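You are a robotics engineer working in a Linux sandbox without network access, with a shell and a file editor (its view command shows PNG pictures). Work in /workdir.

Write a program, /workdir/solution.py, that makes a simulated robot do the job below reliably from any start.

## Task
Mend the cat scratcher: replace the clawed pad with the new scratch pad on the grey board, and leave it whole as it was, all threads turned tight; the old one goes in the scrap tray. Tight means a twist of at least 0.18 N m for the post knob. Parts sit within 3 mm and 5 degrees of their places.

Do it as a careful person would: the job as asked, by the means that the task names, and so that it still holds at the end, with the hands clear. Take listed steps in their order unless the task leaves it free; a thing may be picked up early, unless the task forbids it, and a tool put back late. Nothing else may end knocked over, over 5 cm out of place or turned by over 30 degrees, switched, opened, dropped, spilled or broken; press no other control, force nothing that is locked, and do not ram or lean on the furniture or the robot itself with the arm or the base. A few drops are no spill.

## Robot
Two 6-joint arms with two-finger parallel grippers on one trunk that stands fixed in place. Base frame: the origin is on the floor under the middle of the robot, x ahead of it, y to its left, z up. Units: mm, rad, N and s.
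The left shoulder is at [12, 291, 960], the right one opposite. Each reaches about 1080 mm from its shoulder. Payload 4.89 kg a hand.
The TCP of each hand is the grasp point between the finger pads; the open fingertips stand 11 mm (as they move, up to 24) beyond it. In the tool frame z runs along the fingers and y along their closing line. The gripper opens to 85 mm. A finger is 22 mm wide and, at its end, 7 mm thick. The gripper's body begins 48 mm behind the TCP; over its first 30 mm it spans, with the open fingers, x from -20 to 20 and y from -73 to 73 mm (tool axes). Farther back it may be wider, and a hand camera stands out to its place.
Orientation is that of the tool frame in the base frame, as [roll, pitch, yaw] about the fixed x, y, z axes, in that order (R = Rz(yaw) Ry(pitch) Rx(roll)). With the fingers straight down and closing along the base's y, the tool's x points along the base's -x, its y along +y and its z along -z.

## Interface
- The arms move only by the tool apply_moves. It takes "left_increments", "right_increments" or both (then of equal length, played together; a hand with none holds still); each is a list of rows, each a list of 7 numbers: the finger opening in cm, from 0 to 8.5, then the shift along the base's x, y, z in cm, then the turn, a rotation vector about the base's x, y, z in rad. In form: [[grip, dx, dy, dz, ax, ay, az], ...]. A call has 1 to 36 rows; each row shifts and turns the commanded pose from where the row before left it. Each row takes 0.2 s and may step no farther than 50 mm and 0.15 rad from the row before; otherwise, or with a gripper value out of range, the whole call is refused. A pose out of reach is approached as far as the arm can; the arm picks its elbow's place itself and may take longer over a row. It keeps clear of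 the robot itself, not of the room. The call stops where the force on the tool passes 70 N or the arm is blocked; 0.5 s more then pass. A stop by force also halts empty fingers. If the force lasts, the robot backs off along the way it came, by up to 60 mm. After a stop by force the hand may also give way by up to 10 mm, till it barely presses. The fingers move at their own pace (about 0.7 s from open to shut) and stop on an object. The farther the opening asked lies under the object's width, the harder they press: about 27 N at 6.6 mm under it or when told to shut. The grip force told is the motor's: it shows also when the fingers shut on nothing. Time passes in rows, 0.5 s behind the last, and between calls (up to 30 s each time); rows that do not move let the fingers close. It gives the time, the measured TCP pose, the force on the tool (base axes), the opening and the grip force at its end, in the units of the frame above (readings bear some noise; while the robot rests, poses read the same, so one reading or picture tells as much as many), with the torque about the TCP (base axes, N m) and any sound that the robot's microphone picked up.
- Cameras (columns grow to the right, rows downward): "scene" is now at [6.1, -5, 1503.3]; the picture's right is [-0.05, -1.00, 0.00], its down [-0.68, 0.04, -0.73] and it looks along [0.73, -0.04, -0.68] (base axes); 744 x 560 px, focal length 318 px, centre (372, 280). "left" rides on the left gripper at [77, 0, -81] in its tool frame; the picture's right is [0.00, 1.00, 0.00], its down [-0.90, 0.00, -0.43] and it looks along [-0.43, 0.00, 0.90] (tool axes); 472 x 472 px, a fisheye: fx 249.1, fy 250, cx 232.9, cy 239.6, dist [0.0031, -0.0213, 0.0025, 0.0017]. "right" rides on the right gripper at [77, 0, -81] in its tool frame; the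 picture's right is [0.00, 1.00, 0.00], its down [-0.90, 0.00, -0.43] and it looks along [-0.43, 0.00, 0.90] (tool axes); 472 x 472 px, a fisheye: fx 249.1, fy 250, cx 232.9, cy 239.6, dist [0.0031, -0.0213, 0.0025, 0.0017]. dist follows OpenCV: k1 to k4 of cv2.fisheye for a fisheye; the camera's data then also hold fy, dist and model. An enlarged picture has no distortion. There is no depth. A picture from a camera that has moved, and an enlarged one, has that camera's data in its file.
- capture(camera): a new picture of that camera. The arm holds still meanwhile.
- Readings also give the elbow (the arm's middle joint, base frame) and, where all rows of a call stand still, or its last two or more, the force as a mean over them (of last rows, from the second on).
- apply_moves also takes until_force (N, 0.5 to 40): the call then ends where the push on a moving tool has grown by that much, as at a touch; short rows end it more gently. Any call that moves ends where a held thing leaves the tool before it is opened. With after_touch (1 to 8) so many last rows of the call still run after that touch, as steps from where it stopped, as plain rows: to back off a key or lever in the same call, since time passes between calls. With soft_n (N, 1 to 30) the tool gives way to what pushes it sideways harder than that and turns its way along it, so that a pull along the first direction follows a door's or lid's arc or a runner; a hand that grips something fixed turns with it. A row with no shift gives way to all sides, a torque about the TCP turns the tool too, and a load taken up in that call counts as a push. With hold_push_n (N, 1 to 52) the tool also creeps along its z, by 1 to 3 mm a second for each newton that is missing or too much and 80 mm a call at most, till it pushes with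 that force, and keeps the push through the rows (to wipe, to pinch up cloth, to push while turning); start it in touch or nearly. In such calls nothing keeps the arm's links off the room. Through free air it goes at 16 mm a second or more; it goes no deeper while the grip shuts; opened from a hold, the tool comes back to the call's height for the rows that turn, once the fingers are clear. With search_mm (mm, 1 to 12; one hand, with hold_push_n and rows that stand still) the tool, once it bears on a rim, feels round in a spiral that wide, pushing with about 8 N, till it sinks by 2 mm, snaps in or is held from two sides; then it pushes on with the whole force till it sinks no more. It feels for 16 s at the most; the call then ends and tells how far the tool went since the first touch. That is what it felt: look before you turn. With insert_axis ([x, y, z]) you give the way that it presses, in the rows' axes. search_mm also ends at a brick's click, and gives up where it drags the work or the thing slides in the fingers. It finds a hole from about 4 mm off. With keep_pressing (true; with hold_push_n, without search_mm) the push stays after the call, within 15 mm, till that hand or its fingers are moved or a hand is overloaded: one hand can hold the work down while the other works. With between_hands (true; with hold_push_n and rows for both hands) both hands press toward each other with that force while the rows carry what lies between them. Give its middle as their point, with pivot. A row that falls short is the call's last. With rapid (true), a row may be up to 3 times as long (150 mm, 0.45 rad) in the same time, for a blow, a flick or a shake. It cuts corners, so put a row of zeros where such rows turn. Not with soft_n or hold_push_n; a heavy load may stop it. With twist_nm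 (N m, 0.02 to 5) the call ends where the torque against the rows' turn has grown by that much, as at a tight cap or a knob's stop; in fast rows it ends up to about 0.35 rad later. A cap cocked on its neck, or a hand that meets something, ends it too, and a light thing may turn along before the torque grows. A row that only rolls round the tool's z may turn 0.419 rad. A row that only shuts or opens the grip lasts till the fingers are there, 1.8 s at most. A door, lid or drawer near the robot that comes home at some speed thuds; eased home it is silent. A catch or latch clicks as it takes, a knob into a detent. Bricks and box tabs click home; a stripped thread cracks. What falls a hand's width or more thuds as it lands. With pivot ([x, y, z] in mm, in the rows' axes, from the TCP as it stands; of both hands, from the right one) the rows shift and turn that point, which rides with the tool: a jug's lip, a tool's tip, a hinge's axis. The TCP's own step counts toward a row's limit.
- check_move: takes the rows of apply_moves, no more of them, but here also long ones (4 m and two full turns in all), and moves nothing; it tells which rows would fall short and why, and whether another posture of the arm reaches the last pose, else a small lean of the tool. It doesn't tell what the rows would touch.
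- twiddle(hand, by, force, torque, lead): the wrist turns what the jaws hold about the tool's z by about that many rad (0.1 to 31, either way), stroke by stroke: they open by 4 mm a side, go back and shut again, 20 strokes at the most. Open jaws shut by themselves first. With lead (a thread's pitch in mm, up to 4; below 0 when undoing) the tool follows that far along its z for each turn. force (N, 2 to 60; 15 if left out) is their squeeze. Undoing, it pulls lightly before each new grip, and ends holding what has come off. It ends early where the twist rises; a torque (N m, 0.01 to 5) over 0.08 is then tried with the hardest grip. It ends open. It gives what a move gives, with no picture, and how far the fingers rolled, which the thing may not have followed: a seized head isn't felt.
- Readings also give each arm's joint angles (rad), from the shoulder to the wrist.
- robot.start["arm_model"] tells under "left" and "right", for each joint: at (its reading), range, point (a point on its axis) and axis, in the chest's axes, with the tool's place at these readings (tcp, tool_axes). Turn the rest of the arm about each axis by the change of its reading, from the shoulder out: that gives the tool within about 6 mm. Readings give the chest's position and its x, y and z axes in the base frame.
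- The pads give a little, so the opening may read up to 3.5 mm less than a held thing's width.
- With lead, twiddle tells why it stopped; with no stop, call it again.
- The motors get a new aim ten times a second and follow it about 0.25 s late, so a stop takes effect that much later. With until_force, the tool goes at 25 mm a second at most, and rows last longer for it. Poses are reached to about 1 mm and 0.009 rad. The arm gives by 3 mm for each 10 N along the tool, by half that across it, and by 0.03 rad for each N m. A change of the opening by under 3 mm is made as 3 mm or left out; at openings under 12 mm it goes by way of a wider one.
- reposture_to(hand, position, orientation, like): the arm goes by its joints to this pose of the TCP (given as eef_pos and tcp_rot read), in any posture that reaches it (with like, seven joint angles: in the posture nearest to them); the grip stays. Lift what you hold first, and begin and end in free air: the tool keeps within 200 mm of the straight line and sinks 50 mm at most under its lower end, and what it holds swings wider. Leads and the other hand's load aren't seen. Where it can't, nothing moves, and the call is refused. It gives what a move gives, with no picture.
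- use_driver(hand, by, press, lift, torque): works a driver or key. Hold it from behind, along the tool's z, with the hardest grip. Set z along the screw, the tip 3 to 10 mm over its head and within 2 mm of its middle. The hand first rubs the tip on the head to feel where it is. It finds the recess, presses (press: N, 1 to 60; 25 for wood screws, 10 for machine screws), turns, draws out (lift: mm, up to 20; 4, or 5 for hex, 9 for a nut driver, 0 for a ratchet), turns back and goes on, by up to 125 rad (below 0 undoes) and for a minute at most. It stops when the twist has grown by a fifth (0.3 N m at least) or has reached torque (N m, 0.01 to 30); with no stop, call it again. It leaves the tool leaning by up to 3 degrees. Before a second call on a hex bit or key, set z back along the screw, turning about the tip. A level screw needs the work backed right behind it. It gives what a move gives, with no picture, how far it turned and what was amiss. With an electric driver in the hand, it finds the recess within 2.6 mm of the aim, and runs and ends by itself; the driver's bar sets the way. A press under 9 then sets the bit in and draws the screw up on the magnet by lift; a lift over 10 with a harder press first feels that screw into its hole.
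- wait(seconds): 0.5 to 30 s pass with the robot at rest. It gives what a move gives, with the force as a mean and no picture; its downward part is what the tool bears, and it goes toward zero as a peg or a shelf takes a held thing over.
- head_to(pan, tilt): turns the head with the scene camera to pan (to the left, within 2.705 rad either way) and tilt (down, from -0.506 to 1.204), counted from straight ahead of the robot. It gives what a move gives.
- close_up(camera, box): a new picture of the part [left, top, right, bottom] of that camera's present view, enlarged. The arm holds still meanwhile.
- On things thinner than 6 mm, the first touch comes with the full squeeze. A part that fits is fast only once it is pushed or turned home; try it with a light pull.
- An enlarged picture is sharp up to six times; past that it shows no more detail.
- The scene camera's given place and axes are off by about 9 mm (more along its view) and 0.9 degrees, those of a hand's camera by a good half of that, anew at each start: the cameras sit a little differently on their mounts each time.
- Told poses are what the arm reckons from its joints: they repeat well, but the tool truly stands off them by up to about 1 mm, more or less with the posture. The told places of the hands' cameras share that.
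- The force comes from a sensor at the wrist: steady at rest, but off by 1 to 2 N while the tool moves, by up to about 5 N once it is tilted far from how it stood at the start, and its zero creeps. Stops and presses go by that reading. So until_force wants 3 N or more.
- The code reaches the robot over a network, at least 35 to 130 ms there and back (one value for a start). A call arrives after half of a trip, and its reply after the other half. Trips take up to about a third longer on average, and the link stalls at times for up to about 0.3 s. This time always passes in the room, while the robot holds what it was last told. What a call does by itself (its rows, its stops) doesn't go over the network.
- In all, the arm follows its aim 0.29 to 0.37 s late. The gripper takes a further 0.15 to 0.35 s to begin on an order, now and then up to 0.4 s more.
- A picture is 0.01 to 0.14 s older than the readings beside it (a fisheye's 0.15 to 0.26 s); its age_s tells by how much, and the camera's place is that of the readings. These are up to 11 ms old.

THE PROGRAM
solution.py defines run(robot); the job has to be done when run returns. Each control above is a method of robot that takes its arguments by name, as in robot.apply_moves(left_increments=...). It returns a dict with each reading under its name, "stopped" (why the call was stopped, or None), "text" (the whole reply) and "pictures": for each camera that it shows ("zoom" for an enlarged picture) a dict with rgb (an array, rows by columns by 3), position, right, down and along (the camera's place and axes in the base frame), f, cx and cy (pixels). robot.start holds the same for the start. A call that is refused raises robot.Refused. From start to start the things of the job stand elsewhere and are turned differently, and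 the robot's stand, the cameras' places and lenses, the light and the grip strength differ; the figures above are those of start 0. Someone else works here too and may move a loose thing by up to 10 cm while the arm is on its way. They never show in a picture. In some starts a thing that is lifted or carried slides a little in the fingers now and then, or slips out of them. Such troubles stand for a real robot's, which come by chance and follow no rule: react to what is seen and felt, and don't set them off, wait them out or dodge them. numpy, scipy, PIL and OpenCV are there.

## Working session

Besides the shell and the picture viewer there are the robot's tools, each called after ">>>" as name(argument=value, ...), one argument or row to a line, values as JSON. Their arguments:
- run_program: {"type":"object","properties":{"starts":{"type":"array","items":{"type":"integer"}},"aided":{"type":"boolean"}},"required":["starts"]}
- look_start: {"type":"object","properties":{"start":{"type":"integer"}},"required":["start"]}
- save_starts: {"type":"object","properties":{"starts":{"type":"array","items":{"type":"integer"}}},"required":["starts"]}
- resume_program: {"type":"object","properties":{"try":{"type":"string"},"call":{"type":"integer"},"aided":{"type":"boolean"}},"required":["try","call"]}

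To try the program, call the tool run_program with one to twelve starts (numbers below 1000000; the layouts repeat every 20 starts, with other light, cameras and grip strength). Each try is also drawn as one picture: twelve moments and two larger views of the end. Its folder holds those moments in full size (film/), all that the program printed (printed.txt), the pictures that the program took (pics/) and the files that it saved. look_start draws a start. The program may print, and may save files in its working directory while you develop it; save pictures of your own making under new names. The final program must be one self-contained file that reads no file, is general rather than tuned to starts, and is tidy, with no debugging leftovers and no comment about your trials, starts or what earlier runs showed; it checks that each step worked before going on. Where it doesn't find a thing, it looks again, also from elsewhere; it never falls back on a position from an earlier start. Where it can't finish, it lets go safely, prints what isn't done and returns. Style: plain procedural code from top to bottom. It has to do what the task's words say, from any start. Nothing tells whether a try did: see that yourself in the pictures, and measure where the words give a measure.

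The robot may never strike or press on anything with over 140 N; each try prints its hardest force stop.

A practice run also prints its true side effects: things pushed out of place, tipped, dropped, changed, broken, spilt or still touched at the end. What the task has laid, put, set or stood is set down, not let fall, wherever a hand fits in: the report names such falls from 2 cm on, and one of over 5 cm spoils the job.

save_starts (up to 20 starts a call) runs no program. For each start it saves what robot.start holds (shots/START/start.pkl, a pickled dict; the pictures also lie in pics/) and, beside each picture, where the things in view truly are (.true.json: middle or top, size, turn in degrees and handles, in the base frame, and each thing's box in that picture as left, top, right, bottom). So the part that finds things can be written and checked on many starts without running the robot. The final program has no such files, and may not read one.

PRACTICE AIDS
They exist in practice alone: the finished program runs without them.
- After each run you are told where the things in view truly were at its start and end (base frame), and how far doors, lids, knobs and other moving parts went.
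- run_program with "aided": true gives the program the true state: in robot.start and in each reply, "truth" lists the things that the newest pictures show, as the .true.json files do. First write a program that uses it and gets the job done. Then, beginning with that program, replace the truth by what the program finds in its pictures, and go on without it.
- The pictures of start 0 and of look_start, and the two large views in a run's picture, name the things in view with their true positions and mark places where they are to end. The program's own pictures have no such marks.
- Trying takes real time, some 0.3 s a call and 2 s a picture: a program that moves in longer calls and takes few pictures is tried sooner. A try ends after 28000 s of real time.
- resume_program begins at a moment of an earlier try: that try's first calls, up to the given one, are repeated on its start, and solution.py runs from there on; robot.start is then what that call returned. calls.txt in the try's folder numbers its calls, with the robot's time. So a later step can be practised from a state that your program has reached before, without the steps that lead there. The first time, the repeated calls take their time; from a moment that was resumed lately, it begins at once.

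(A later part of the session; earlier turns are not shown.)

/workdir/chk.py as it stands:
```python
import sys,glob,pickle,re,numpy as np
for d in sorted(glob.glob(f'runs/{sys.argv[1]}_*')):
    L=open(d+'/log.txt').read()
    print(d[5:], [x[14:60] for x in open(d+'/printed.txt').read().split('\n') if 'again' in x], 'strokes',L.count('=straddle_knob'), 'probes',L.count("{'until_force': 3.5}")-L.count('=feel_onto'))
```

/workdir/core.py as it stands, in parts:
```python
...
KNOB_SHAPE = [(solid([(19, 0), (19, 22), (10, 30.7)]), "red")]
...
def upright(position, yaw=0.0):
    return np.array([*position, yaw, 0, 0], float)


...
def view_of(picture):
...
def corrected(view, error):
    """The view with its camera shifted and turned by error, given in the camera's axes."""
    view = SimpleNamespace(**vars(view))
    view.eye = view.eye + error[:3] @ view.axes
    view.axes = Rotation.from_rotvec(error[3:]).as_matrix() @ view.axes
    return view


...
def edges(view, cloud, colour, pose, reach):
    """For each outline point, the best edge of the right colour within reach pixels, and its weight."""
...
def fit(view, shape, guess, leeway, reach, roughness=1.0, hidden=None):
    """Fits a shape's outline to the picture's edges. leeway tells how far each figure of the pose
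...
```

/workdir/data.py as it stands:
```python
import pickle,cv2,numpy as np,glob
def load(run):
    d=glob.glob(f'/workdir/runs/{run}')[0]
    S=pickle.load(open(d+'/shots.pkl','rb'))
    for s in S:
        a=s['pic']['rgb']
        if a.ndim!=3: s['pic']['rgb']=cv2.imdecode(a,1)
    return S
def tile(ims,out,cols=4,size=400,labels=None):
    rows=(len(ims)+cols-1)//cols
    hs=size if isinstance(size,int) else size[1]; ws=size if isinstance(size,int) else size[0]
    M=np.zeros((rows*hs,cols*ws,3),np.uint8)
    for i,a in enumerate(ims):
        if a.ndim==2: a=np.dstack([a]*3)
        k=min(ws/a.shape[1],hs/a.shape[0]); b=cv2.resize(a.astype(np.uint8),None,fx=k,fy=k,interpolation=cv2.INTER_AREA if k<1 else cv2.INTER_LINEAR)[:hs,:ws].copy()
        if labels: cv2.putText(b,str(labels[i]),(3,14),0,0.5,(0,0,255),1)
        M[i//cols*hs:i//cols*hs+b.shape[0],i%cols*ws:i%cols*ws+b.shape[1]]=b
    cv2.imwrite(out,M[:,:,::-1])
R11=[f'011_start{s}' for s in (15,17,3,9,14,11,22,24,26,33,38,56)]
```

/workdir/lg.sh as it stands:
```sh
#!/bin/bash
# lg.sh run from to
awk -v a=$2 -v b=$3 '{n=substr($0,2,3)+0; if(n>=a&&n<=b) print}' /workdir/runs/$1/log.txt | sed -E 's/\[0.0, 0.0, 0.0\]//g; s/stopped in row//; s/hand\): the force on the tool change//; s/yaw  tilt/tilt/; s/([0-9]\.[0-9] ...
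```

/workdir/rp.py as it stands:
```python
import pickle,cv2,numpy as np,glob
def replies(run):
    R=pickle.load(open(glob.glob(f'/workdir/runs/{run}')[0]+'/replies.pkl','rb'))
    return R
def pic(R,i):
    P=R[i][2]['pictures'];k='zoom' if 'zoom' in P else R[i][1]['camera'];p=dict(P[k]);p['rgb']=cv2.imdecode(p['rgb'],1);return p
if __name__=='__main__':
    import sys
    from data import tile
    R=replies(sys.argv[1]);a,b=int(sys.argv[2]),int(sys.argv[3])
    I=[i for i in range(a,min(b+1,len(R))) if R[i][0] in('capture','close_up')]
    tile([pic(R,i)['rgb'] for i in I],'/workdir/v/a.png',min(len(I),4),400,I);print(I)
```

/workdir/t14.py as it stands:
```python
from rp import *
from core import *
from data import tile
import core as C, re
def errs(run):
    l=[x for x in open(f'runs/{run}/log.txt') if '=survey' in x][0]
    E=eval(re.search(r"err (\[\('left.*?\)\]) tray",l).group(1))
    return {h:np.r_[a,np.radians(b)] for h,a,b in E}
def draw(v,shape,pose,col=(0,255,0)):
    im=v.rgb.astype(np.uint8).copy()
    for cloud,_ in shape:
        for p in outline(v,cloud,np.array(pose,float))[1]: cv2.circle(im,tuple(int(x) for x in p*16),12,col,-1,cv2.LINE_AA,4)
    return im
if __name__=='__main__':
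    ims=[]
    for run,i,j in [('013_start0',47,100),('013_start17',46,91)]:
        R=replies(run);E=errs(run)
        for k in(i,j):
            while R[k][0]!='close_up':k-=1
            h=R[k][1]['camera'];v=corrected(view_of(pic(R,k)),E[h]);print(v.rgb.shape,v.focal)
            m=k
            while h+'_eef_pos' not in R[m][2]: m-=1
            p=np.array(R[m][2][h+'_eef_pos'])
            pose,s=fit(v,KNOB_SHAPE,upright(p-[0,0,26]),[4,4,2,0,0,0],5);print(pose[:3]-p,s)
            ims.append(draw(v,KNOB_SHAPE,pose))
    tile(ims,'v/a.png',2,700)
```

>>> run_program(
  starts=[212,213,214,215,216,217,218,219,225,231,226,223],
  aided=true,
)

```text
start 212: the program ran to its end; ended at 657 s after 410 calls; force stops 0; side effects: none; picture: runs/021_start212/film.png
truly, at the start (base frame, mm): scratcher base middle [726.0, 1.0, 844.0], turned -51.0 degrees; scratch pad middle [726.0, 1.0, 785.0], turned -111.0 degrees; scratch pad middle [726.0, 1.0, 815.0], turned -21.0 degrees; scratch pad middle [726.0, 1.0, 845.0], turned -111.0 degrees; scratch pad middle [737.0, -324.0, 761.0], turned -128.0 degrees; scratch pad middle [726.0, 1.0, 905.0], turned -121.0 degrees; post collar middle [726.0, 1.0, 927.0], turned -51.0 degrees; post knob middle [726.0, 1.0, 949.0], turned -51.0 degrees; clawed pad middle [726.0, 1.0, 875.0], turned -31.0 degrees; scrap top [724.0, 329.0, 744.0], turned -97.0 degrees
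truly, at the end (base frame, mm): scratcher base middle [726.0, 1.0, 844.0], turned -51.0 degrees; scratch pad middle [726.0, 1.0, 785.0], turned -111.0 degrees; scratch pad middle [726.0, 1.0, 815.0], turned -21.0 degrees; scratch pad middle [726.0, 1.0, 845.0], turned -111.0 degrees; scratch pad middle [726.0, 0.0, 875.0], turned 150.0 degrees; scratch pad middle [726.0, 2.0, 905.0], turned -121.0 degrees; post collar middle [726.0, 1.0, 927.0], turned -53.0 degrees; post knob middle [726.0, 1.0, 949.0], turned 175.0 degrees; clawed pad middle [725.0, 327.0, 759.0], turned -7.0 degrees; scrap top [725.0, 329.0, 744.0], turned -97.0 degrees
truly, parts that move: gift box right front ear turns from 90 (shut) to 0 (open) degrees: 0 at the start, 0 to 0 on the way, 0 at the end; gift box left front ear turns from 90 (shut) to 0 (open) degrees: -0 at the start, -0 to -0 on the way, -0 at the end
The scratcher is mended.
calls 410 sim 657.2 real 2688

start 213: the program ran to its end; ended at 688 s after 404 calls; force stops 0; side effects: none; picture: runs/021_start213/film.png
truly, at the start (base frame, mm): scratcher base middle [774.0, 64.0, 844.0], turned -78.0 degrees; scratch pad middle [774.0, 64.0, 785.0], turned -138.0 degrees; scratch pad middle [774.0, 64.0, 815.0], turned -48.0 degrees; scratch pad middle [774.0, 64.0, 845.0], turned -138.0 degrees; scratch pad middle [810.0, -249.0, 761.0], turned -18.0 degrees; scratch pad middle [774.0, 64.0, 905.0], turned -148.0 degrees; post collar middle [774.0, 64.0, 927.0], turned -78.0 degrees; post knob middle [774.0, 64.0, 949.0], turned -78.0 degrees; clawed pad middle [774.0, 64.0, 875.0], turned -58.0 degrees; scrap top [763.0, 310.0, 744.0], turned -69.0 degrees; scrap tray middle [763.0, 310.0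, 757.0], turned -69.0 degrees
truly, at the end (base frame, mm): scratcher base middle [775.0, 65.0, 844.0], turned -78.0 degrees; scratch pad middle [775.0, 65.0, 785.0], turned -138.0 degrees; scratch pad middle [775.0, 65.0, 815.0], turned -48.0 degrees; scratch pad middle [775.0, 65.0, 845.0], turned -138.0 degrees; scratch pad middle [775.0, 65.0, 875.0], turned -59.0 degrees; scratch pad middle [775.0, 64.0, 905.0], turned -143.0 degrees; post collar middle [775.0, 66.0, 927.0], turned -79.0 degrees; post knob middle [775.0, 65.0, 949.0], turned 158.0 degrees; clawed pad middle [764.0, 309.0, 759.0], turned 19.0 degrees; scrap top [763.0, 310.0, 744.0], turned -69.0 degrees
Stopped: the knob is not to be seen on the post. Not done: tightening the knob.
calls 404 sim 688.1 real 2508

start 214: the program ran to its end; ended at 789 s after 434 calls; force stops 0; side effects: none; picture: runs/021_start214/film.png
truly, at the start (base frame, mm): scratcher base middle [820.0, -21.0, 844.0], turned -102.0 degrees; scratch pad middle [820.0, -21.0, 785.0], turned -162.0 degrees; scratch pad middle [820.0, -21.0, 815.0], turned -72.0 degrees; scratch pad middle [820.0, -21.0, 845.0], turned -162.0 degrees; scratch pad middle [813.0, -301.0, 761.0], turned -111.0 degrees; scratch pad middle [820.0, -21.0, 905.0], turned -172.0 degrees; post collar middle [820.0, -21.0, 927.0], turned -102.0 degrees; post knob middle [820.0, -21.0, 949.0], turned -102.0 degrees; clawed pad middle [820.0, -21.0, 875.0], turned -82.0 degrees; scrap top [791.0, 334.0, 744.0], turned -90.0 degrees
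truly, at the end (base frame, mm): scratcher base middle [820.0, -22.0, 844.0], turned -102.0 degrees; scratch pad middle [820.0, -22.0, 785.0], turned -162.0 degrees; scratch pad middle [820.0, -22.0, 815.0], turned -72.0 degrees; scratch pad middle [819.0, -22.0, 845.0], turned -162.0 degrees; scratch pad middle [819.0, -21.0, 875.0], turned 97.0 degrees; scratch pad middle [819.0, -21.0, 905.0], turned -173.0 degrees; post collar middle [819.0, -22.0, 927.0], turned -110.0 degrees; post knob middle [820.0, -22.0, 949.0], turned 130.0 degrees; clawed pad middle [790.0, 333.0, 759.0], turned 180.0 degrees; scrap top [791.0, 334.0, 744.0], turned -90.0 degrees
truly, parts that move: gift box left front ear turns from 90 (shut) to 0 (open) degrees: -0 at the start, -0 to -0 on the way, -0 at the end
Trying again: the new pad left the fingers.
The scratcher is mended.
calls 434 sim 788.7 real 2999

start 215: the program ran to its end; ended at 685 s after 423 calls; force stops 0; side effects: none; picture: runs/021_start215/film.png
truly, at the start (base frame, mm): scratcher base middle [705.0, 11.0, 844.0], turned -111.0 degrees; scratch pad middle [705.0, 11.0, 785.0], turned -171.0 degrees; scratch pad middle [705.0, 11.0, 815.0], turned -81.0 degrees; scratch pad middle [705.0, 11.0, 845.0], turned -171.0 degrees; scratch pad middle [697.0, -304.0, 761.0], turned -69.0 degrees; scratch pad middle [705.0, 11.0, 905.0], turned 179.0 degrees; post collar middle [705.0, 11.0, 927.0], turned -111.0 degrees; post knob middle [705.0, 11.0, 949.0], turned -111.0 degrees; clawed pad middle [705.0, 11.0, 875.0], turned -91.0 degrees; scrap top [735.0, 330.0, 744.0], turned -73.0 degrees
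truly, at the end (base frame, mm): scratcher base middle [705.0, 11.0, 844.0], turned -111.0 degrees; scratch pad middle [704.0, 11.0, 785.0], turned -171.0 degrees; scratch pad middle [704.0, 11.0, 815.0], turned -81.0 degrees; scratch pad middle [704.0, 12.0, 845.0], turned -172.0 degrees; scratch pad middle [706.0, 11.0, 875.0], turned 89.0 degrees; scratch pad middle [705.0, 10.0, 905.0], turned -179.0 degrees; post collar middle [705.0, 12.0, 927.0], turned -103.0 degrees; post knob middle [705.0, 11.0, 949.0], turned 80.0 degrees; clawed pad middle [733.0, 331.0, 759.0], turned 18.0 degrees; scrap top [735.0, 330.0, 744.0], turned -73.0 degrees
truly, parts that move: gift box left front ear turns from 90 (shut) to 0 (open) degrees: -0 at the start, -0 to -0 on the way, -0 at the end
The scratcher is mended.
calls 423 sim 685.2 real 3032

start 216: the program ran to its end; ended at 710 s after 414 calls; force stops 0; side effects: none; picture: runs/021_start216/film.png
truly, at the start (base frame, mm): scratcher base middle [765.0, 17.0, 844.0], turned -114.0 degrees; scratch pad middle [765.0, 17.0, 785.0], turned -174.0 degrees; scratch pad middle [765.0, 17.0, 815.0], turned -84.0 degrees; scratch pad middle [765.0, 17.0, 845.0], turned -174.0 degrees; scratch pad middle [780.0, -274.0, 761.0], turned -9.0 degrees; scratch pad middle [765.0, 17.0, 905.0], turned 176.0 degrees; post collar middle [765.0, 17.0, 927.0], turned -114.0 degrees; post knob middle [765.0, 17.0, 949.0], turned -114.0 degrees; clawed pad middle [765.0, 17.0, 875.0], turned -94.0 degrees; scrap top [787.0, 329.0, 744.0], turned -114.0 degrees
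truly, at the end (base frame, mm): scratcher base middle [765.0, 18.0, 844.0], turned -115.0 degrees; scratch pad middle [765.0, 18.0, 785.0], turned -175.0 degrees; scratch pad middle [765.0, 18.0, 815.0], turned -85.0 degrees; scratch pad middle [765.0, 18.0, 845.0], turned -175.0 degrees; scratch pad middle [765.0, 18.0, 875.0], turned 82.0 degrees; scratch pad middle [765.0, 18.0, 905.0], turned 175.0 degrees; post collar middle [765.0, 19.0, 927.0], turned -116.0 degrees; post knob middle [765.0, 18.0, 949.0], turned 89.0 degrees; clawed pad middle [785.0, 328.0, 759.0], turned -25.0 degrees; scrap top [787.0, 329.0, 744.0], turned -114.0 degrees
truly, parts that move: gift box left front ear turns from 90 (shut) to 0 (open) degrees: -0 at the start, -0 to -0 on the way, -0 at the end; gift box front wall turns from 90 (shut) to 0 (open) degrees: -0 at the start, -0 to -0 on the way, -0 at the end
The scratcher is mended.
calls 414 sim 710.2 real 2924

start 217: the program ran to its end; ended at 891 s after 599 calls; force stops 0; side effects: none; picture: runs/021_start217/film.png
truly, at the start (base frame, mm): scratcher base middle [774.0, -3.0, 844.0], turned -72.0 degrees; scratch pad middle [774.0, -3.0, 785.0], turned -132.0 degrees; scratch pad middle [774.0, -3.0, 815.0], turned -42.0 degrees; scratch pad middle [774.0, -3.0, 845.0], turned -132.0 degrees; scratch pad middle [673.0, -278.0, 761.0], turned 172.0 degrees; scratch pad middle [774.0, -3.0, 905.0], turned -142.0 degrees; post collar middle [774.0, -3.0, 927.0], turned -72.0 degrees; post knob middle [774.0, -3.0, 949.0], turned -72.0 degrees; clawed pad middle [774.0, -3.0, 875.0], turned -52.0 degrees; scrap top [739.0, 321.0, 744.0], turned -94.0 degrees
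truly, at the end (base frame, mm): scratcher base middle [773.0, -4.0, 844.0], turned -72.0 degrees; scratch pad middle [774.0, -4.0, 785.0], turned -132.0 degrees; scratch pad middle [774.0, -4.0, 815.0], turned -42.0 degrees; scratch pad middle [774.0, -4.0, 845.0], turned -132.0 degrees; scratch pad middle [774.0, -4.0, 875.0], turned 129.0 degrees; scratch pad middle [774.0, -4.0, 905.0], turned -142.0 degrees; post collar middle [773.0, -5.0, 927.0], turned -68.0 degrees; post knob middle [773.0, -4.0, 949.0], turned 134.0 degrees; clawed pad middle [739.0, 326.0, 759.0], turned 173.0 degrees; scrap top [739.0, 321.0, 744.0], turned -94.0 degrees
truly, parts that move: gift box left front ear turns from 90 (shut) to 0 (open) degrees: -0 at the start, -0 to -0 on the way, -0 at the end
Trying again: the post knob does not go onto the post.
The scratcher is mended.
calls 599 sim 891.2 real 4050

start 218: the program ran to its end; ended at 711 s after 428 calls; force stops 0; side effects: none; picture: runs/021_start218/film.png
truly, at the start (base frame, mm): scratcher base middle [766.0, 74.0, 844.0], turned -66.0 degrees; scratch pad middle [766.0, 74.0, 785.0], turned -126.0 degrees; scratch pad middle [766.0, 74.0, 815.0], turned -36.0 degrees; scratch pad middle [766.0, 74.0, 845.0], turned -126.0 degrees; scratch pad middle [756.0, -239.0, 761.0], turned 103.0 degrees; scratch pad middle [766.0, 74.0, 905.0], turned -136.0 degrees; post collar middle [766.0, 74.0, 927.0], turned -66.0 degrees; post knob middle [766.0, 74.0, 949.0], turned -66.0 degrees; clawed pad middle [766.0, 74.0, 875.0], turned -46.0 degrees; scrap top [768.0, 357.0, 744.0], turned -83.0 degrees
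truly, at the end (base frame, mm): scratcher base middle [766.0, 74.0, 844.0], turned -66.0 degrees; scratch pad middle [766.0, 74.0, 785.0], turned -126.0 degrees; scratch pad middle [766.0, 74.0, 815.0], turned -36.0 degrees; scratch pad middle [766.0, 74.0, 845.0], turned -126.0 degrees; scratch pad middle [766.0, 73.0, 875.0], turned -44.0 degrees; scratch pad middle [766.0, 75.0, 905.0], turned -136.0 degrees; post collar middle [766.0, 73.0, 927.0], turned -62.0 degrees; post knob middle [766.0, 74.0, 949.0], turned 153.0 degrees; clawed pad middle [769.0, 357.0, 759.0], turned 8.0 degrees; scrap top [768.0, 357.0, 744.0], turned -83.0 degrees
truly, parts that move: gift box left front ear turns from 90 (shut) to 0 (open) degrees: -0 at the start, -0 to -0 on the way, -0 at the end
The scratcher is mended.
calls 428 sim 711.1 real 3032

start 219: the program ran to its end; ended at 700 s after 417 calls; force stops 0; side effects: none; picture: runs/021_start219/film.png
truly, at the start (base frame, mm): scratcher base middle [766.0, -19.0, 844.0], turned -46.0 degrees; scratch pad middle [766.0, -19.0, 785.0], turned -106.0 degrees; scratch pad middle [766.0, -19.0, 815.0], turned -16.0 degrees; scratch pad middle [766.0, -19.0, 845.0], turned -106.0 degrees; scratch pad middle [763.0, -283.0, 761.0], turned 151.0 degrees; scratch pad middle [766.0, -19.0, 905.0], turned -116.0 degrees; post collar middle [766.0, -19.0, 927.0], turned -46.0 degrees; post knob middle [766.0, -19.0, 949.0], turned -46.0 degrees; clawed pad middle [766.0, -19.0, 875.0], turned -26.0 degrees; scrap top [807.0, 291.0, 744.0], turned -103.0 degrees
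truly, at the end (base frame, mm): scratcher base middle [766.0, -19.0, 844.0], turned -46.0 degrees; scratch pad middle [766.0, -19.0, 785.0], turned -106.0 degrees; scratch pad middle [766.0, -19.0, 815.0], turned -16.0 degrees; scratch pad middle [766.0, -19.0, 845.0], turned -106.0 degrees; scratch pad middle [767.0, -19.0, 875.0], turned 155.0 degrees; scratch pad middle [765.0, -19.0, 905.0], turned -116.0 degrees; post collar middle [766.0, -20.0, 927.0], turned -47.0 degrees; post knob middle [766.0, -19.0, 949.0], turned -174.0 degrees; clawed pad middle [806.0, 290.0, 759.0], turned -13.0 degrees; scrap top [808.0, 291.0, 744.0], turned -103.0 degrees
The scratcher is mended.
calls 417 sim 699.6 real 2812

start 225: the program ran to its end; ended at 450 s after 252 calls; force stops 0; side effects: none; picture: runs/021_start225/film.png
truly, at the start (base frame, mm): scratcher base middle [839.0, -136.0, 844.0], turned -87.0 degrees; scratch pad middle [839.0, -136.0, 785.0], turned -147.0 degrees; scratch pad middle [839.0, -136.0, 815.0], turned -57.0 degrees; scratch pad middle [839.0, -136.0, 845.0], turned -147.0 degrees; scratch pad middle [731.0, -379.0, 761.0], turned -135.0 degrees; scratch pad middle [839.0, -136.0, 905.0], turned -157.0 degrees; post collar middle [839.0, -136.0, 927.0], turned -87.0 degrees; post knob middle [839.0, -136.0, 949.0], turned -87.0 degrees; clawed pad middle [839.0, -136.0, 875.0], turned -67.0 degrees; scrap top [825.0, 287.0, 744.0], turned -125.0 degrees
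truly, at the end (base frame, mm): scratcher base middle [839.0, -136.0, 844.0], turned -87.0 degrees; scratch pad middle [839.0, -136.0, 785.0], turned -147.0 degrees; scratch pad middle [839.0, -136.0, 815.0], turned -57.0 degrees; scratch pad middle [839.0, -136.0, 845.0], turned -147.0 degrees; scratch pad middle [731.0, -379.0, 761.0], turned -135.0 degrees; scratch pad middle [735.0, 125.0, 755.0], turned -165.0 degrees; post collar middle [699.0, -245.0, 747.0], turned -96.0 degrees; post knob middle [671.0, -156.0, 755.0], turned -163.0 degrees; clawed pad middle [822.0, 284.0, 759.0], turned -33.0 degrees; scrap top [825.0, 287.0, 744.0], turned -125.0 degrees
truly, parts that move: gift box left front ear turns from 90 (shut) to 0 (open) degrees: -0 at the start, -0 to -0 on the way, -0 at the end; gift box front wall turns from 90 (shut) to 0 (open) degrees: -0 at the start, -0 to -0 on the way, -0 at the end
Trying again: the clawed pad is not where it was put.
Stopped: the clawed pad is nowhere to be seen. Not done: taking the clawed pad to the scrap tray, fitting the new pad, putting the other parts back, tightening the knob.
calls 252 sim 450.4 real 1427

start 231: the program ran to its end; ended at 769 s after 452 calls; force stops 0; side effects: none; picture: runs/021_start231/film.png
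truly, at the start (base frame, mm): scratcher base middle [831.0, 54.0, 844.0], turned -103.0 degrees; scratch pad middle [831.0, 54.0, 785.0], turned -163.0 degrees; scratch pad middle [831.0, 54.0, 815.0], turned -73.0 degrees; scratch pad middle [831.0, 54.0, 845.0], turned -163.0 degrees; scratch pad middle [797.0, -292.0, 761.0], turned -144.0 degrees; scratch pad middle [831.0, 54.0, 905.0], turned -173.0 degrees; post collar middle [831.0, 54.0, 927.0], turned -103.0 degrees; post knob middle [831.0, 54.0, 949.0], turned -103.0 degrees; clawed pad middle [831.0, 54.0, 875.0], turned -83.0 degrees; scrap top [834.0, 339.0, 744.0], turned -60.0 degrees; grey board middle [819.0, -253.0, 743.0], turned -94.0 degrees
truly, at the end (base frame, mm): scratcher base middle [836.0, 55.0, 844.0], turned -107.0 degrees; scratch pad middle [837.0, 55.0, 785.0], turned -167.0 degrees; scratch pad middle [837.0, 55.0, 815.0], turned -77.0 degrees; scratch pad middle [837.0, 55.0, 845.0], turned -167.0 degrees; scratch pad middle [836.0, 55.0, 875.0], turned -86.0 degrees; scratch pad middle [836.0, 55.0, 905.0], turned -176.0 degrees; post collar middle [836.0, 55.0, 927.0], turned -107.0 degrees; post knob middle [836.0, 55.0, 949.0], turned 118.0 degrees; clawed pad middle [835.0, 338.0, 759.0], turned -150.0 degrees; scrap top [834.0, 339.0, 744.0], turned -60.0 degrees
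The scratcher is mended.
calls 452 sim 768.5 real 3086

start 226: the program ran to its end; ended at 719 s after 435 calls; force stops 0; side effects: none; picture: runs/021_start226/film.png
truly, at the start (base frame, mm): scratcher base middle [778.0, -50.0, 844.0], turned -67.0 degrees; scratch pad middle [778.0, -50.0, 785.0], turned -127.0 degrees; scratch pad middle [778.0, -50.0, 815.0], turned -37.0 degrees; scratch pad middle [778.0, -50.0, 845.0], turned -127.0 degrees; scratch pad middle [781.0, -371.0, 761.0], turned -150.0 degrees; scratch pad middle [778.0, -50.0, 905.0], turned -137.0 degrees; post collar middle [778.0, -50.0, 927.0], turned -67.0 degrees; post knob middle [778.0, -50.0, 949.0], turned -67.0 degrees; clawed pad middle [778.0, -50.0, 875.0], turned -47.0 degrees; scrap top [725.0, 252.0, 744.0], turned -87.0 degrees; scrap tray middle [725.0, 252.0, 757.0], turned -87.0 degrees
truly, at the end (base frame, mm): scratcher base middle [778.0, -49.0, 844.0], turned -66.0 degrees; scratch pad middle [777.0, -49.0, 785.0], turned -126.0 degrees; scratch pad middle [777.0, -49.0, 815.0], turned -36.0 degrees; scratch pad middle [778.0, -49.0, 845.0], turned -126.0 degrees; scratch pad middle [778.0, -50.0, 875.0], turned 134.0 degrees; scratch pad middle [777.0, -49.0, 905.0], turned -136.0 degrees; post collar middle [777.0, -50.0, 927.0], turned -66.0 degrees; post knob middle [778.0, -49.0, 949.0], turned 88.0 degrees; clawed pad middle [719.0, 253.0, 759.0], turned 4.0 degrees; scrap top [725.0, 252.0, 744.0], turned -87.0 degrees
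truly, parts that move: gift box right front ear turns from 90 (shut) to 0 (open) degrees: 0 at the start, 0 to 0 on the way, 0 at the end
The scratcher is mended.
calls 435 sim 718.8 real 2919

start 223: the program ran to its end; ended at 672 s after 407 calls; force stops 0; side effects: none; picture: runs/021_start223/film.png
truly, at the start (base frame, mm): scratcher base middle [791.0, -93.0, 844.0], turned -99.0 degrees; scratch pad middle [791.0, -93.0, 785.0], turned -159.0 degrees; scratch pad middle [791.0, -93.0, 815.0], turned -69.0 degrees; scratch pad middle [791.0, -93.0, 845.0], turned -159.0 degrees; scratch pad middle [788.0, -384.0, 761.0], turned -35.0 degrees; scratch pad middle [791.0, -93.0, 905.0], turned -169.0 degrees; post collar middle [791.0, -93.0, 927.0], turned -99.0 degrees; post knob middle [791.0, -93.0, 949.0], turned -99.0 degrees; clawed pad middle [791.0, -93.0, 875.0], turned -79.0 degrees; scrap top [840.0, 189.0, 744.0], turned -80.0 degrees
truly, at the end (base frame, mm): scratcher base middle [791.0, -93.0, 844.0], turned -99.0 degrees; scratch pad middle [790.0, -93.0, 785.0], turned -159.0 degrees; scratch pad middle [790.0, -93.0, 815.0], turned -69.0 degrees; scratch pad middle [790.0, -93.0, 845.0], turned -159.0 degrees; scratch pad middle [791.0, -93.0, 875.0], turned 101.0 degrees; scratch pad middle [791.0, -94.0, 905.0], turned -169.0 degrees; post collar middle [790.0, -93.0, 927.0], turned -96.0 degrees; post knob middle [791.0, -93.0, 949.0], turned 136.0 degrees; clawed pad middle [840.0, 188.0, 759.0], turned -170.0 degrees; scrap top [841.0, 189.0, 744.0], turned -80.0 degrees
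truly, parts that move: gift box right front ear turns from 90 (shut) to 0 (open) degrees: 0 at the start, 0 to 0 on the way, 0 at the end
The scratcher is mended.
calls 407 sim 672.3 real 2661
```

```bash
cd /workdir; python chk.py 021; ./lg.sh 021_start213 335 405 170 | sed -E 's/lastfit.*//' | grep -v "57.96" | tail -32; echo; ./lg.sh 021_start213 120 300 170 | grep -E "fit_on_post|pose_in_hand.*pad|feel_onto|deliver"
```

```text
021_start212 [] strokes 15 probes 4
021_start213 [] strokes 14 probes 4
021_start214 ['the new pad left the fingers.'] strokes 15 probes 6
021_start215 [] strokes 15 probes 4
021_start216 [] strokes 15 probes 4
021_start217 ['the post knob does not go onto the post.'] strokes 15 probes 35
021_start218 [] strokes 15 probes 6
021_start219 [] strokes 15 probes 4
021_start223 [] strokes 15 probes 4
021_start225 ['the clawed pad is not where it was put.'] strokes 7 probes 0
021_start226 [] strokes 16 probes 4
021_start231 [] strokes 15 probes 6
[335 561.9] =straddle_knob rise 5.09 support 0.82 [775.5, 64.6, 938.9] | err [0.5, 0.6, -0.7] tilt 0 (post knob) | err [0.5, 0.6] base yaw -78.0
[336 564.1] =set_fingers 32.46 w 37.4 gf 22.3 F [-1.9, -2.6, -0.3] at [775.1, 63.9, 964.9] 
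[338 565.0] mv l {'twist_nm': 0.15} [774.9, 64.2, 964.0] F [-3.6, -2.0, 5.2] Mz 0.03 w 37.4
[344 578.1] =straddle_knob rise 4.07 support 0.84 [775.6, 64.5, 937.9] | err [0.6, 0.5, -0.7] tilt 0 (post knob) | err [0.6, 0.5] base yaw -78.0
[345 579.9] =set_fingers 32.46 w 38.2 gf 27.8 F [-2.6, -2.6, -0.1] at [775.2, 63.8, 964.1] 
[347 580.8] mv l {'twist_nm': 0.15} [775.3, 64.1, 963.0] F [-0.6, -0.6, 6.9] Mz 0.02 w 38.2
[353 595.4] =straddle_knob rise 2.74 support 0.84 [775.5, 64.5, 936.6] | err [0.5, 0.5, -0.1] tilt 0 (post knob) | err [0.5, 0.5] base yaw -78.0
[354 597.1] =set_fingers 32.46 w 37.4 gf 24.3 F [-2.8, -2.2, 0.1] at [775.2, 63.9, 962.9] 
[356 598.1] mv l {'twist_nm': 0.15} [775.1, 64.4, 961.8] F [-0.5, -2.8, 7.5] Mz 0.01 w 37.4
[360 608.7] =straddle_knob rise 1.76 support 0.85 [775.6, 64.6, 935.6] | err [0.6, 0.6, -0.1] tilt 0 (post knob) | err [0.6, 0.6] base yaw -78.0
[361 610.8] =set_fingers 32.46 w 37.4 gf 21.6 F [-2.1, -2.2, -0.3] at [775.0, 64.2, 961.8] 
[363 611.7] mv l {'twist_nm': 0.15} [774.8, 64.5, 961.0] F [-3.6, -0.1, 7.3] Mz 0.0 w 37.4
[364 615.0] mv l {'twist_nm': 0.12} [774.9, 64.3, 960.8] F [-4.3, 0.2, 7.1] Mz 0.01 w 37.4
[368 624.6] =straddle_knob rise 0.66 support 0.84 [775.8, 64.8, 934.5] | err [0.8, -0.2, -0.2] tilt 0 (post knob) | err [0.8, -0.2] base yaw -78.0
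[369 626.4] =set_fingers 32.46 w 38.2 gf 28.1 F [-2.2, -2.1, 0.3] at [775.2, 64.1, 960.9] 
[371 627.5] mv l {'twist_nm': 0.12} [774.7, 64.7, 960.2] F [-4.7, 0.5, 5.9] Mz 0.02 w 38.2
[372 635.8] mv l {'twist_nm': 0.12} STOP 15 (left hand): the torque grew by the amount [775.5, 65.0, 959.7] F [0.3, 0.5, 0.6] Mz -0.34 w 38.2
[373 641.3] twist_tight left
[381 651.1] mv l {'until_force': 6} [775.6, 64.5, 959.6] F [0.2, -0.3, 1.2] Mz 0.0 w 58.0
[389 662.1] mv l {'until_force': 6} [775.2, 64.0, 959.9] F [0.5, 0.1, 0.3] Mz 0.01 w 58.0
[397 673.2] mv l {'until_force': 6} [774.8, 64.6, 960.5] F [0.5, 0.3, 0.0] Mz -0.01 w 58.0
[403 682.5] !! straddle_knob GiveUp the knob is not to be seen on the post
[403 682.5] !! twist_tight GiveUp the knob is not to be seen on the post
[403 682.5] !! screw_knob_down GiveUp the knob is not to be seen on the post
[404 683.6] =set_fingers 85 w 85.0 gf 0.0 F [0.0, -0.4, -0.2] at [775.7, 65.0, 1064.0] 

[121 218.7] =fit_on_post collar [775.2, 64.0, 918.3] support 0.93 | err [0.2, -1.0, -1.7] tilt 0 (post collar)
[143 255.3] =fit_on_post pad [775.4, 64.4, 889.8] [31.5, 0.0, 0.0] support 0.79 | err [0.4, 0.4, -0.2] yaw -0.5 tilt 0 (scratch pad)
[147 259.8] =fit_on_post pad [775.6, 64.2, 889.8] [31.8, 0.0, 0.0] support 0.82 | err [0.6, 0.2, -0.2] yaw -0.2 tilt 0 (scratch pad)
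[147 259.8] =fit_on_post pad [774.3, 63.8, 859.8] [121.0, 0.0, 0.0] support 0.50 | err [-0.7, -0.2, -0.2] yaw -1.0 tilt 0 (clawed pad)
[147 259.8] deliver good pad park
[150 261.9] =fit_on_post good pad [775.8, 64.1, 889.8] [31.8, 0.0, 0.0] support 0.83 | err [0.8, 0.1, -0.2] yaw -0.2 tilt 0 (scratch pad)
[161 284.9] =pose_in_hand [-35.3, 0.4, -28.4] [-0.8, 0.0, -0.5] support 0.73 | err [0.8, 0.1, -1.8] yaw -0.2 tilt 1 (scratch pad)
[172 301.4] =fit_on_post pad [775.2, 65.4, 859.8] [122.2, 0.0, 0.0] support 0.36 | err [0.2, 1.4, -0.2] yaw 1.2 tilt 0 (clawed pad)
[175 303.4] =fit_on_post pad [774.8, 64.8, 859.8] [121.9, 0.0, 0.0] support 0.76 | err [-0.2, 0.8, -0.2] yaw 0.9 tilt 0 (clawed pad)
[179 307.8] =fit_on_post pad [773.8, 65.2, 859.8] [122.9, 0.0, 0.0] support 0.81 | err [-1.2, 1.2, -0.2] yaw 1.9 tilt 0 (clawed pad)
[179 307.8] =fit_on_post pad [775.0, 64.5, 829.8] [221.7, 0.0, 0.0] support 0.56 | err [0.0, 0.5, -0.2] yaw -0.3 tilt 0 (scratch pad)
[179 307.8] deliver clawed pad scrap <lambda>
[182 309.9] =fit_on_post clawed pad [774.1, 65.0, 859.8] [123.1, 0.0, 0.0] support 0.79 | err [-0.9, 1.0, -0.2] yaw 2.1 tilt 0 (clawed pad)
[195 336.2] =pose_in_hand [-31.6, -0.5, -33.2] [0.1, 0.0, -4.0] support 0.96 | err [3.2, -0.2, -4.6] yaw 0.7 tilt 4 (clawed pad)
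[202 347.2] deliver new pad put_on_post <lambda>
[218 375.4] =pose_in_hand [-34.2, 0.3, -27.4] [0.0, 0.0, -1.0] support 0.79 | err [0.5, 0.3, -1.8] yaw 0.0 tilt 0 (scratch pad)
[220 377.3] =pose_in_hand [-34.6, 0.3, -27.6] [0.0, 0.0, -1.0] support 0.70 | err [0.8, 0.2, -2.3] yaw -0.1 tilt 1 (scratch pad)
[220 377.3] feel_onto_post right [793.1, 34.3, 886.8] 
[226 393.6] =feel_onto_post True INSERT seated [793.1, 34.3, 886.8] at [793.4, 34.4, 885.1]
[231 398.6] =fit_on_post new pad [774.4, 63.6, 859.8] [122.8, 0.0, 0.0] support 0.97 | err [0.4, -0.4, -0.2] yaw -0.2 tilt 0 (scratch pad)
[231 398.6] =fit_on_post pad [775.2, 65.1, 829.8] [222.0, 0.0, 0.0] support 0.61 | err [0.2, 0.1, -0.2] yaw 0.0 tilt 0 (scratch pad)
[231 398.6] deliver good pad put_on_post <lambda>
[247 428.0] =pose_in_hand [-34.6, -0.9, -25.9] [-0.1, 0.0, -0.1] support 0.68 | err [0.8, -0.3, -1.9] yaw -0.5 tilt 1 (scratch pad)
[249 430.9] =pose_in_hand [-34.7, -0.6, -26.0] [-0.1, 0.0, -0.1] support 0.66 | err [0.7, -0.4, -2.0] yaw 0.0 tilt 0 (scratch pad)
[249 430.9] feel_onto_post left [804.0, 84.0, 915.7] 
[257 448.2] =feel_onto_post True INSERT seated [804.0, 84.0, 915.7] at [804.2, 83.3, 914.4]
[262 453.2] =fit_on_post good pad [775.2, 64.3, 889.8] [32.0, 0.0, 0.0] support 0.81 | err [1.2, 0.3, -0.2] yaw 0.0 tilt 0 (scratch pad)
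[262 453.2] =fit_on_post pad [774.3, 63.4, 859.8] [122.6, 0.0, 0.0] support 0.64 | err [0.3, -0.6, -0.2] yaw -0.4 tilt 0 (scratch pad)
[262 453.2] deliver collar put_on_post <lambda>
[278 476.5] feel_onto_post left [774.4, 65.1, 942.9] 
[284 487.8] =feel_onto_post True INSERT seated [774.4, 65.1, 942.9] at [774.7, 64.6, 941.7]
[289 492.4] =fit_on_post collar [774.8, 65.0, 918.1] support 0.93 | err [0.8, -0.0, -1.9] tilt 0 (post collar)
[289 492.4] deliver post knob put_on_post <lambda>
```

```bash
cd /workdir && cat > t22.py <<'E'
import pickle,numpy as np,sys
for run in sys.argv[1:]:
    R=pickle.load(open(f'runs/{run}/replies.pkl','rb'));last=None
    for i,(n,kw,r) in enumerate(R):
        T=r.get('truth') or []
        B=[t for t in T if 'base' in t['name']]
        if not B: continue
        P={round(t['centre'][2]):(t['yaw']-B[0]['yaw'])%180 for t in T if t['name']=='scratch pad' and t['centre'][2]>870 and np.hypot(*np.subtract(t['centre'][:2],B[0]['centre'][:2]))<5 and round(t['centre'][2]) in(875,905)}
        c=(P.get(875),P.get(905))
        if c!=last and any(c): print(run,i,c); last=c
E
python t22.py 021_start213 021_start216 021_start215 019_start204; python rp.py 021_start213 368 403
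```

```text
021_start213 0 (None, 110.0)
021_start213 156 (None, 109.0)
021_start213 224 (21.0, None)
021_start213 255 (21.0, 110.0)
021_start213 281 (19.0, 115.0)
021_start216 0 (None, 110.0)
021_start216 234 (16.0, None)
021_start216 265 (16.0, 109.0)
021_start216 400 (17.0, 110.0)
021_start215 0 (None, 110.0)
021_start215 233 (20.0, None)
021_start215 261 (20.0, 110.0)
021_start215 291 (20.0, 112.0)
019_start204 0 (None, 110.0)
019_start204 232 (20.0, None)
019_start204 264 (22.0, 111.0)
019_start204 424 (22.0, 110.0)
[374, 378, 382, 386, 390, 394, 398, 402]
```

View /workdir/v/a.png

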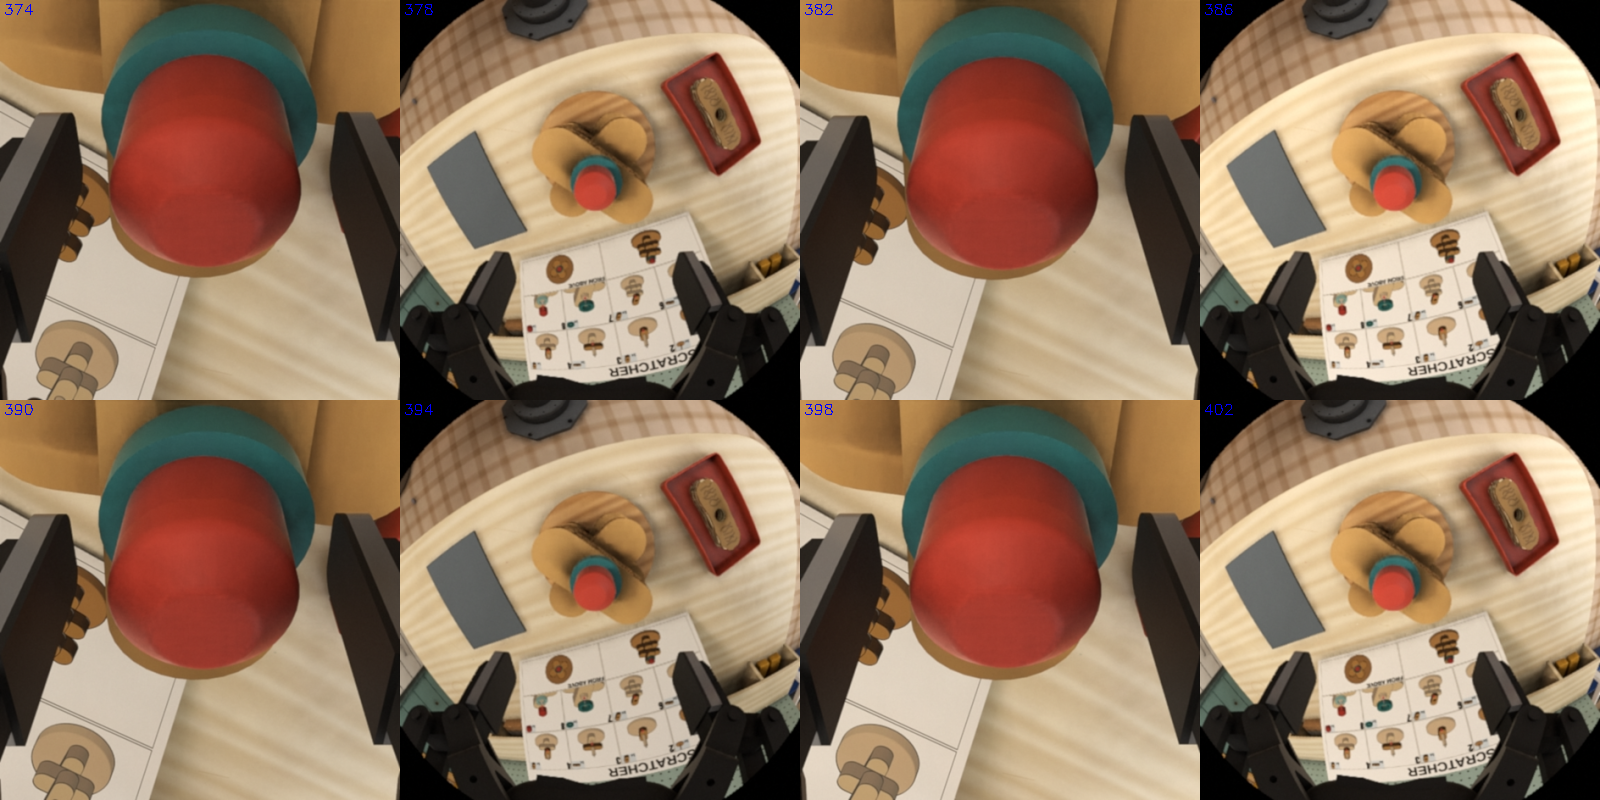

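```bash
cd /workdir && cat > t21.py <<'E'
from t14 import *
run='021_start213';R=replies(run);E=errs(run);ims=[]
for k in (367,374,382):
    while R[k][0]!='close_up':k-=1
    h=R[k][1]['camera'];v=corrected(view_of(pic(R,k)),E[h]);g=[775.8,64.8,934.0]
    pose,s=fit(v,KNOB_SHAPE,upright(g),[4,4,2,0,0,0],5);print(k,pose[:3]-g,s)
    p,px,n,w=edges(v,KNOB_SHAPE[0][0],'red',pose,6);print(np.round(w[::3],1))
    ims.append(draw(v,KNOB_SHAPE,pose))
tile(ims,'v/a.png',3,500)
E
python t21.py; ./lg.sh 021_start213 272 290 190 | sed -E 's/lastfit.*//'; ./lg.sh 021_start216 160 240 170 | grep -E "fit_on_post|pose_in_hand.*pad|feel_onto|deliver|3.5|mv"|tail -22
```

```text
366 [-0.05732395 -0.00828137  0.48399832] 0.8369805018107096
[1.  1.  1.  1.  1.  1.  1.  1.  1.  1.  1.  1.  0.2 1.  1.  1.  1.  1.
 1.  1.  1.  1.  1.  1.  1.  1.  1.  1.  1.  1.  1.  1.  1.  1.  1.  1.
 1.  1.  1.  1. ]
374 [-0.91089197 -1.41786519  2.44207514] 0.575
[1.  1.  1.  1.  1.  1.  1.  1.  1.  1.  1.  1.  1.  1.  1.  0.8 1.  1.
 1.  1.  1.  1.  1.  1.  1.  1.  1.  1.  1.  1.  1.  1.  1.  1.  1.  1.
 1.  1.  1.  1. ]
382 [-0.85411709 -1.28248771  2.24412295] 0.5741433461507162
[1.  1.  1.  1.  1.  1.  1.  1.  1.  1.  1.  1.  1.  0.8 1.  1.  1.  1.
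 1.  1.  1.  1.  1.  1.  1.  1.  1.  1.  1.  1.  1.  1.  1.  1.  1.  1.
 1.  1.  1.  1. ]
[275 474.6] =sight_stud True [775.1, 65.0, 933.8] support 1.00 | err [0.1, 1.0] base yaw -78.0
[276 474.6] =pose_in_hand [0.5, 0.3, -23.0] [0.0, 0.0, 0.1] support 1.00 | err [1.7, -0.6, -0.9] tilt 0 (post collar)
[278 476.5] =pose_in_hand [0.6, 0.1, -23.1] [0.0, 0.0, 0.2] support 0.98 | err [1.2, -0.8, -1.1] tilt 0 (post collar)
[278 476.5] feel_onto_post left [774.4, 65.1, 942.9] 
[280 477.9] mv l {'until_force': 3.5} [774.6, 65.2, 962.0] F [-0.3, -0.3, -0.3] Mz 0.02 w 51.8
[282 481.2] mv l {'until_force': 3.5} [774.6, 64.9, 948.0] F [0.6, -0.5, -0.5] Mz 0.01 w 51.8
[283 485.1] mv l {'until_force': 6} STOP 4 (left d [774.7, 64.6, 941.7] F [-0.7, -0.4, 0.6] Mz 0.0 w 51.8
[284 487.8] =feel_onto_post True INSERT seated [774.4, 65.1, 942.9] at [774.7, 64.6, 941.7]
[285 489.3] =set_fingers 69.95 w 69.8 gf 0.0 F [-0.6, -0.1, -0.7] at [774.5, 65.3, 941.7] 
[288 492.4] =sight_stud True [774.8, 64.4, 933.8] support 0.92 | err [-0.2, 0.4] base yaw -78.0
[289 492.4] =fit_on_post collar [774.8, 65.0, 918.1] support 0.93 | err [0.8, -0.0, -1.9] tilt 0 (post collar)
[289 492.4] deliver post knob put_on_post <lambda>
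[289 492.4] =choose_hand left grip 0.0
[289 492.4] take left post knob
[164 290.8] =pose_in_hand [-35.2, -0.3, -27.1] [0.3, 0.0, 0.4] support 0.78 | err [-0.3, -0.2, -2.8] yaw 0.4 tilt 0 (scratch pad)
[166 292.4] mv l {'until_force': 7} STOP 16 (left d [866.5, 160.2, 764.7] F [0.0, 0.1, -0.3] Mz -0.01 w 53.2
[175 306.6] =fit_on_post pad [764.9, 16.5, 858.8] [81.8, 0.0, 0.0] support 0.33 | err [-1.1, -1.5, -1.2] yaw -1.2 tilt 0 (clawed pad)
[178 308.7] =fit_on_post pad [765.4, 17.3, 858.8] [82.6, 0.0, 0.0] support 0.79 | err [-0.6, -0.7, -1.2] yaw -0.4 tilt 0 (clawed pad)
[182 313.9] =fit_on_post pad [766.3, 18.5, 858.8] [82.1, 0.0, 0.0] support 0.82 | err [0.3, 0.5, -1.2] yaw -0.9 tilt 0 (clawed pad)
[182 313.9] =fit_on_post pad [765.3, 17.6, 828.8] [185.3, 0.0, 0.0] support 0.58 | err [0.3, 0.6, -1.2] yaw -0.7 tilt 0 (scratch pad)
[182 313.9] deliver clawed pad scrap <lambda>
[185 316.2] =fit_on_post clawed pad [766.2, 18.1, 858.8] [82.5, 0.0, 0.0] support 0.90 | err [0.2, 0.1, -1.2] yaw -0.5 tilt 0 (clawed pad)
[188 319.6] mv l {'until_force': 6} [761.7, -16.2, 883.7] F [0.0, 1.0, -0.1] Mz -0.01 w 72.4
[193 329.4] mv l {'until_force': 6} [761.8, -16.5, 997.4] F [0.3, 0.4, -0.8] Mz -0.04 w 53.2
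[193 335.8] scrap left
[200 345.6] =pose_in_hand [-33.8, -0.2, -30.6] [0.0, 0.0, -0.0] support 0.99 | err [0.2, -0.5, -5.7] yaw 0.7 tilt 0 (clawed pad)
[202 347.2] mv l {'until_force': 7} STOP 21 (left d [816.6, 313.6, 769.4] F [-0.7, 1.1, 1.0] Mz 0.0 w 53.2
[207 356.6] deliver new pad put_on_post <lambda>
[216 373.3] mv r {'until_force': 6} [813.4, -279.9, 770.2] F [0.0, -0.4, 0.6] Mz 0.0 w 72.4
[226 390.3] =pose_in_hand [-35.2, 0.2, -26.7] [-0.2, 0.0, -0.5] support 0.74 | err [-0.2, -0.6, -3.2] yaw 0.0 tilt 0 (scratch pad)
[228 392.3] =pose_in_hand [-35.3, 0.3, -26.7] [-0.1, 0.0, -0.5] support 0.72 | err [-0.6, -1.2, -3.0] yaw 0.1 tilt 0 (scratch pad)
[228 392.3] feel_onto_post right [769.5, 51.9, 885.2] 
[232 396.5] mv r {'until_force': 3.5} [769.4, 52.7, 964.3] F [-0.1, 0.0, -0.2] Mz -0.01 w 53.2
[234 400.0] mv r {'until_force': 3.5} [769.9, 51.5, 949.3] F [-0.2, 0.3, 0.2] Mz -0.01 w 53.2
[235 404.0] mv r {'until_force': 6} STOP 24 (right [769.7, 51.6, 883.8] F [0.7, 0.5, 0.5] Mz 0.0 w 53.2
[236 410.7] =feel_onto_post True INSERT seated [769.5, 51.9, 885.2] at [769.7, 51.5, 883.9]
```

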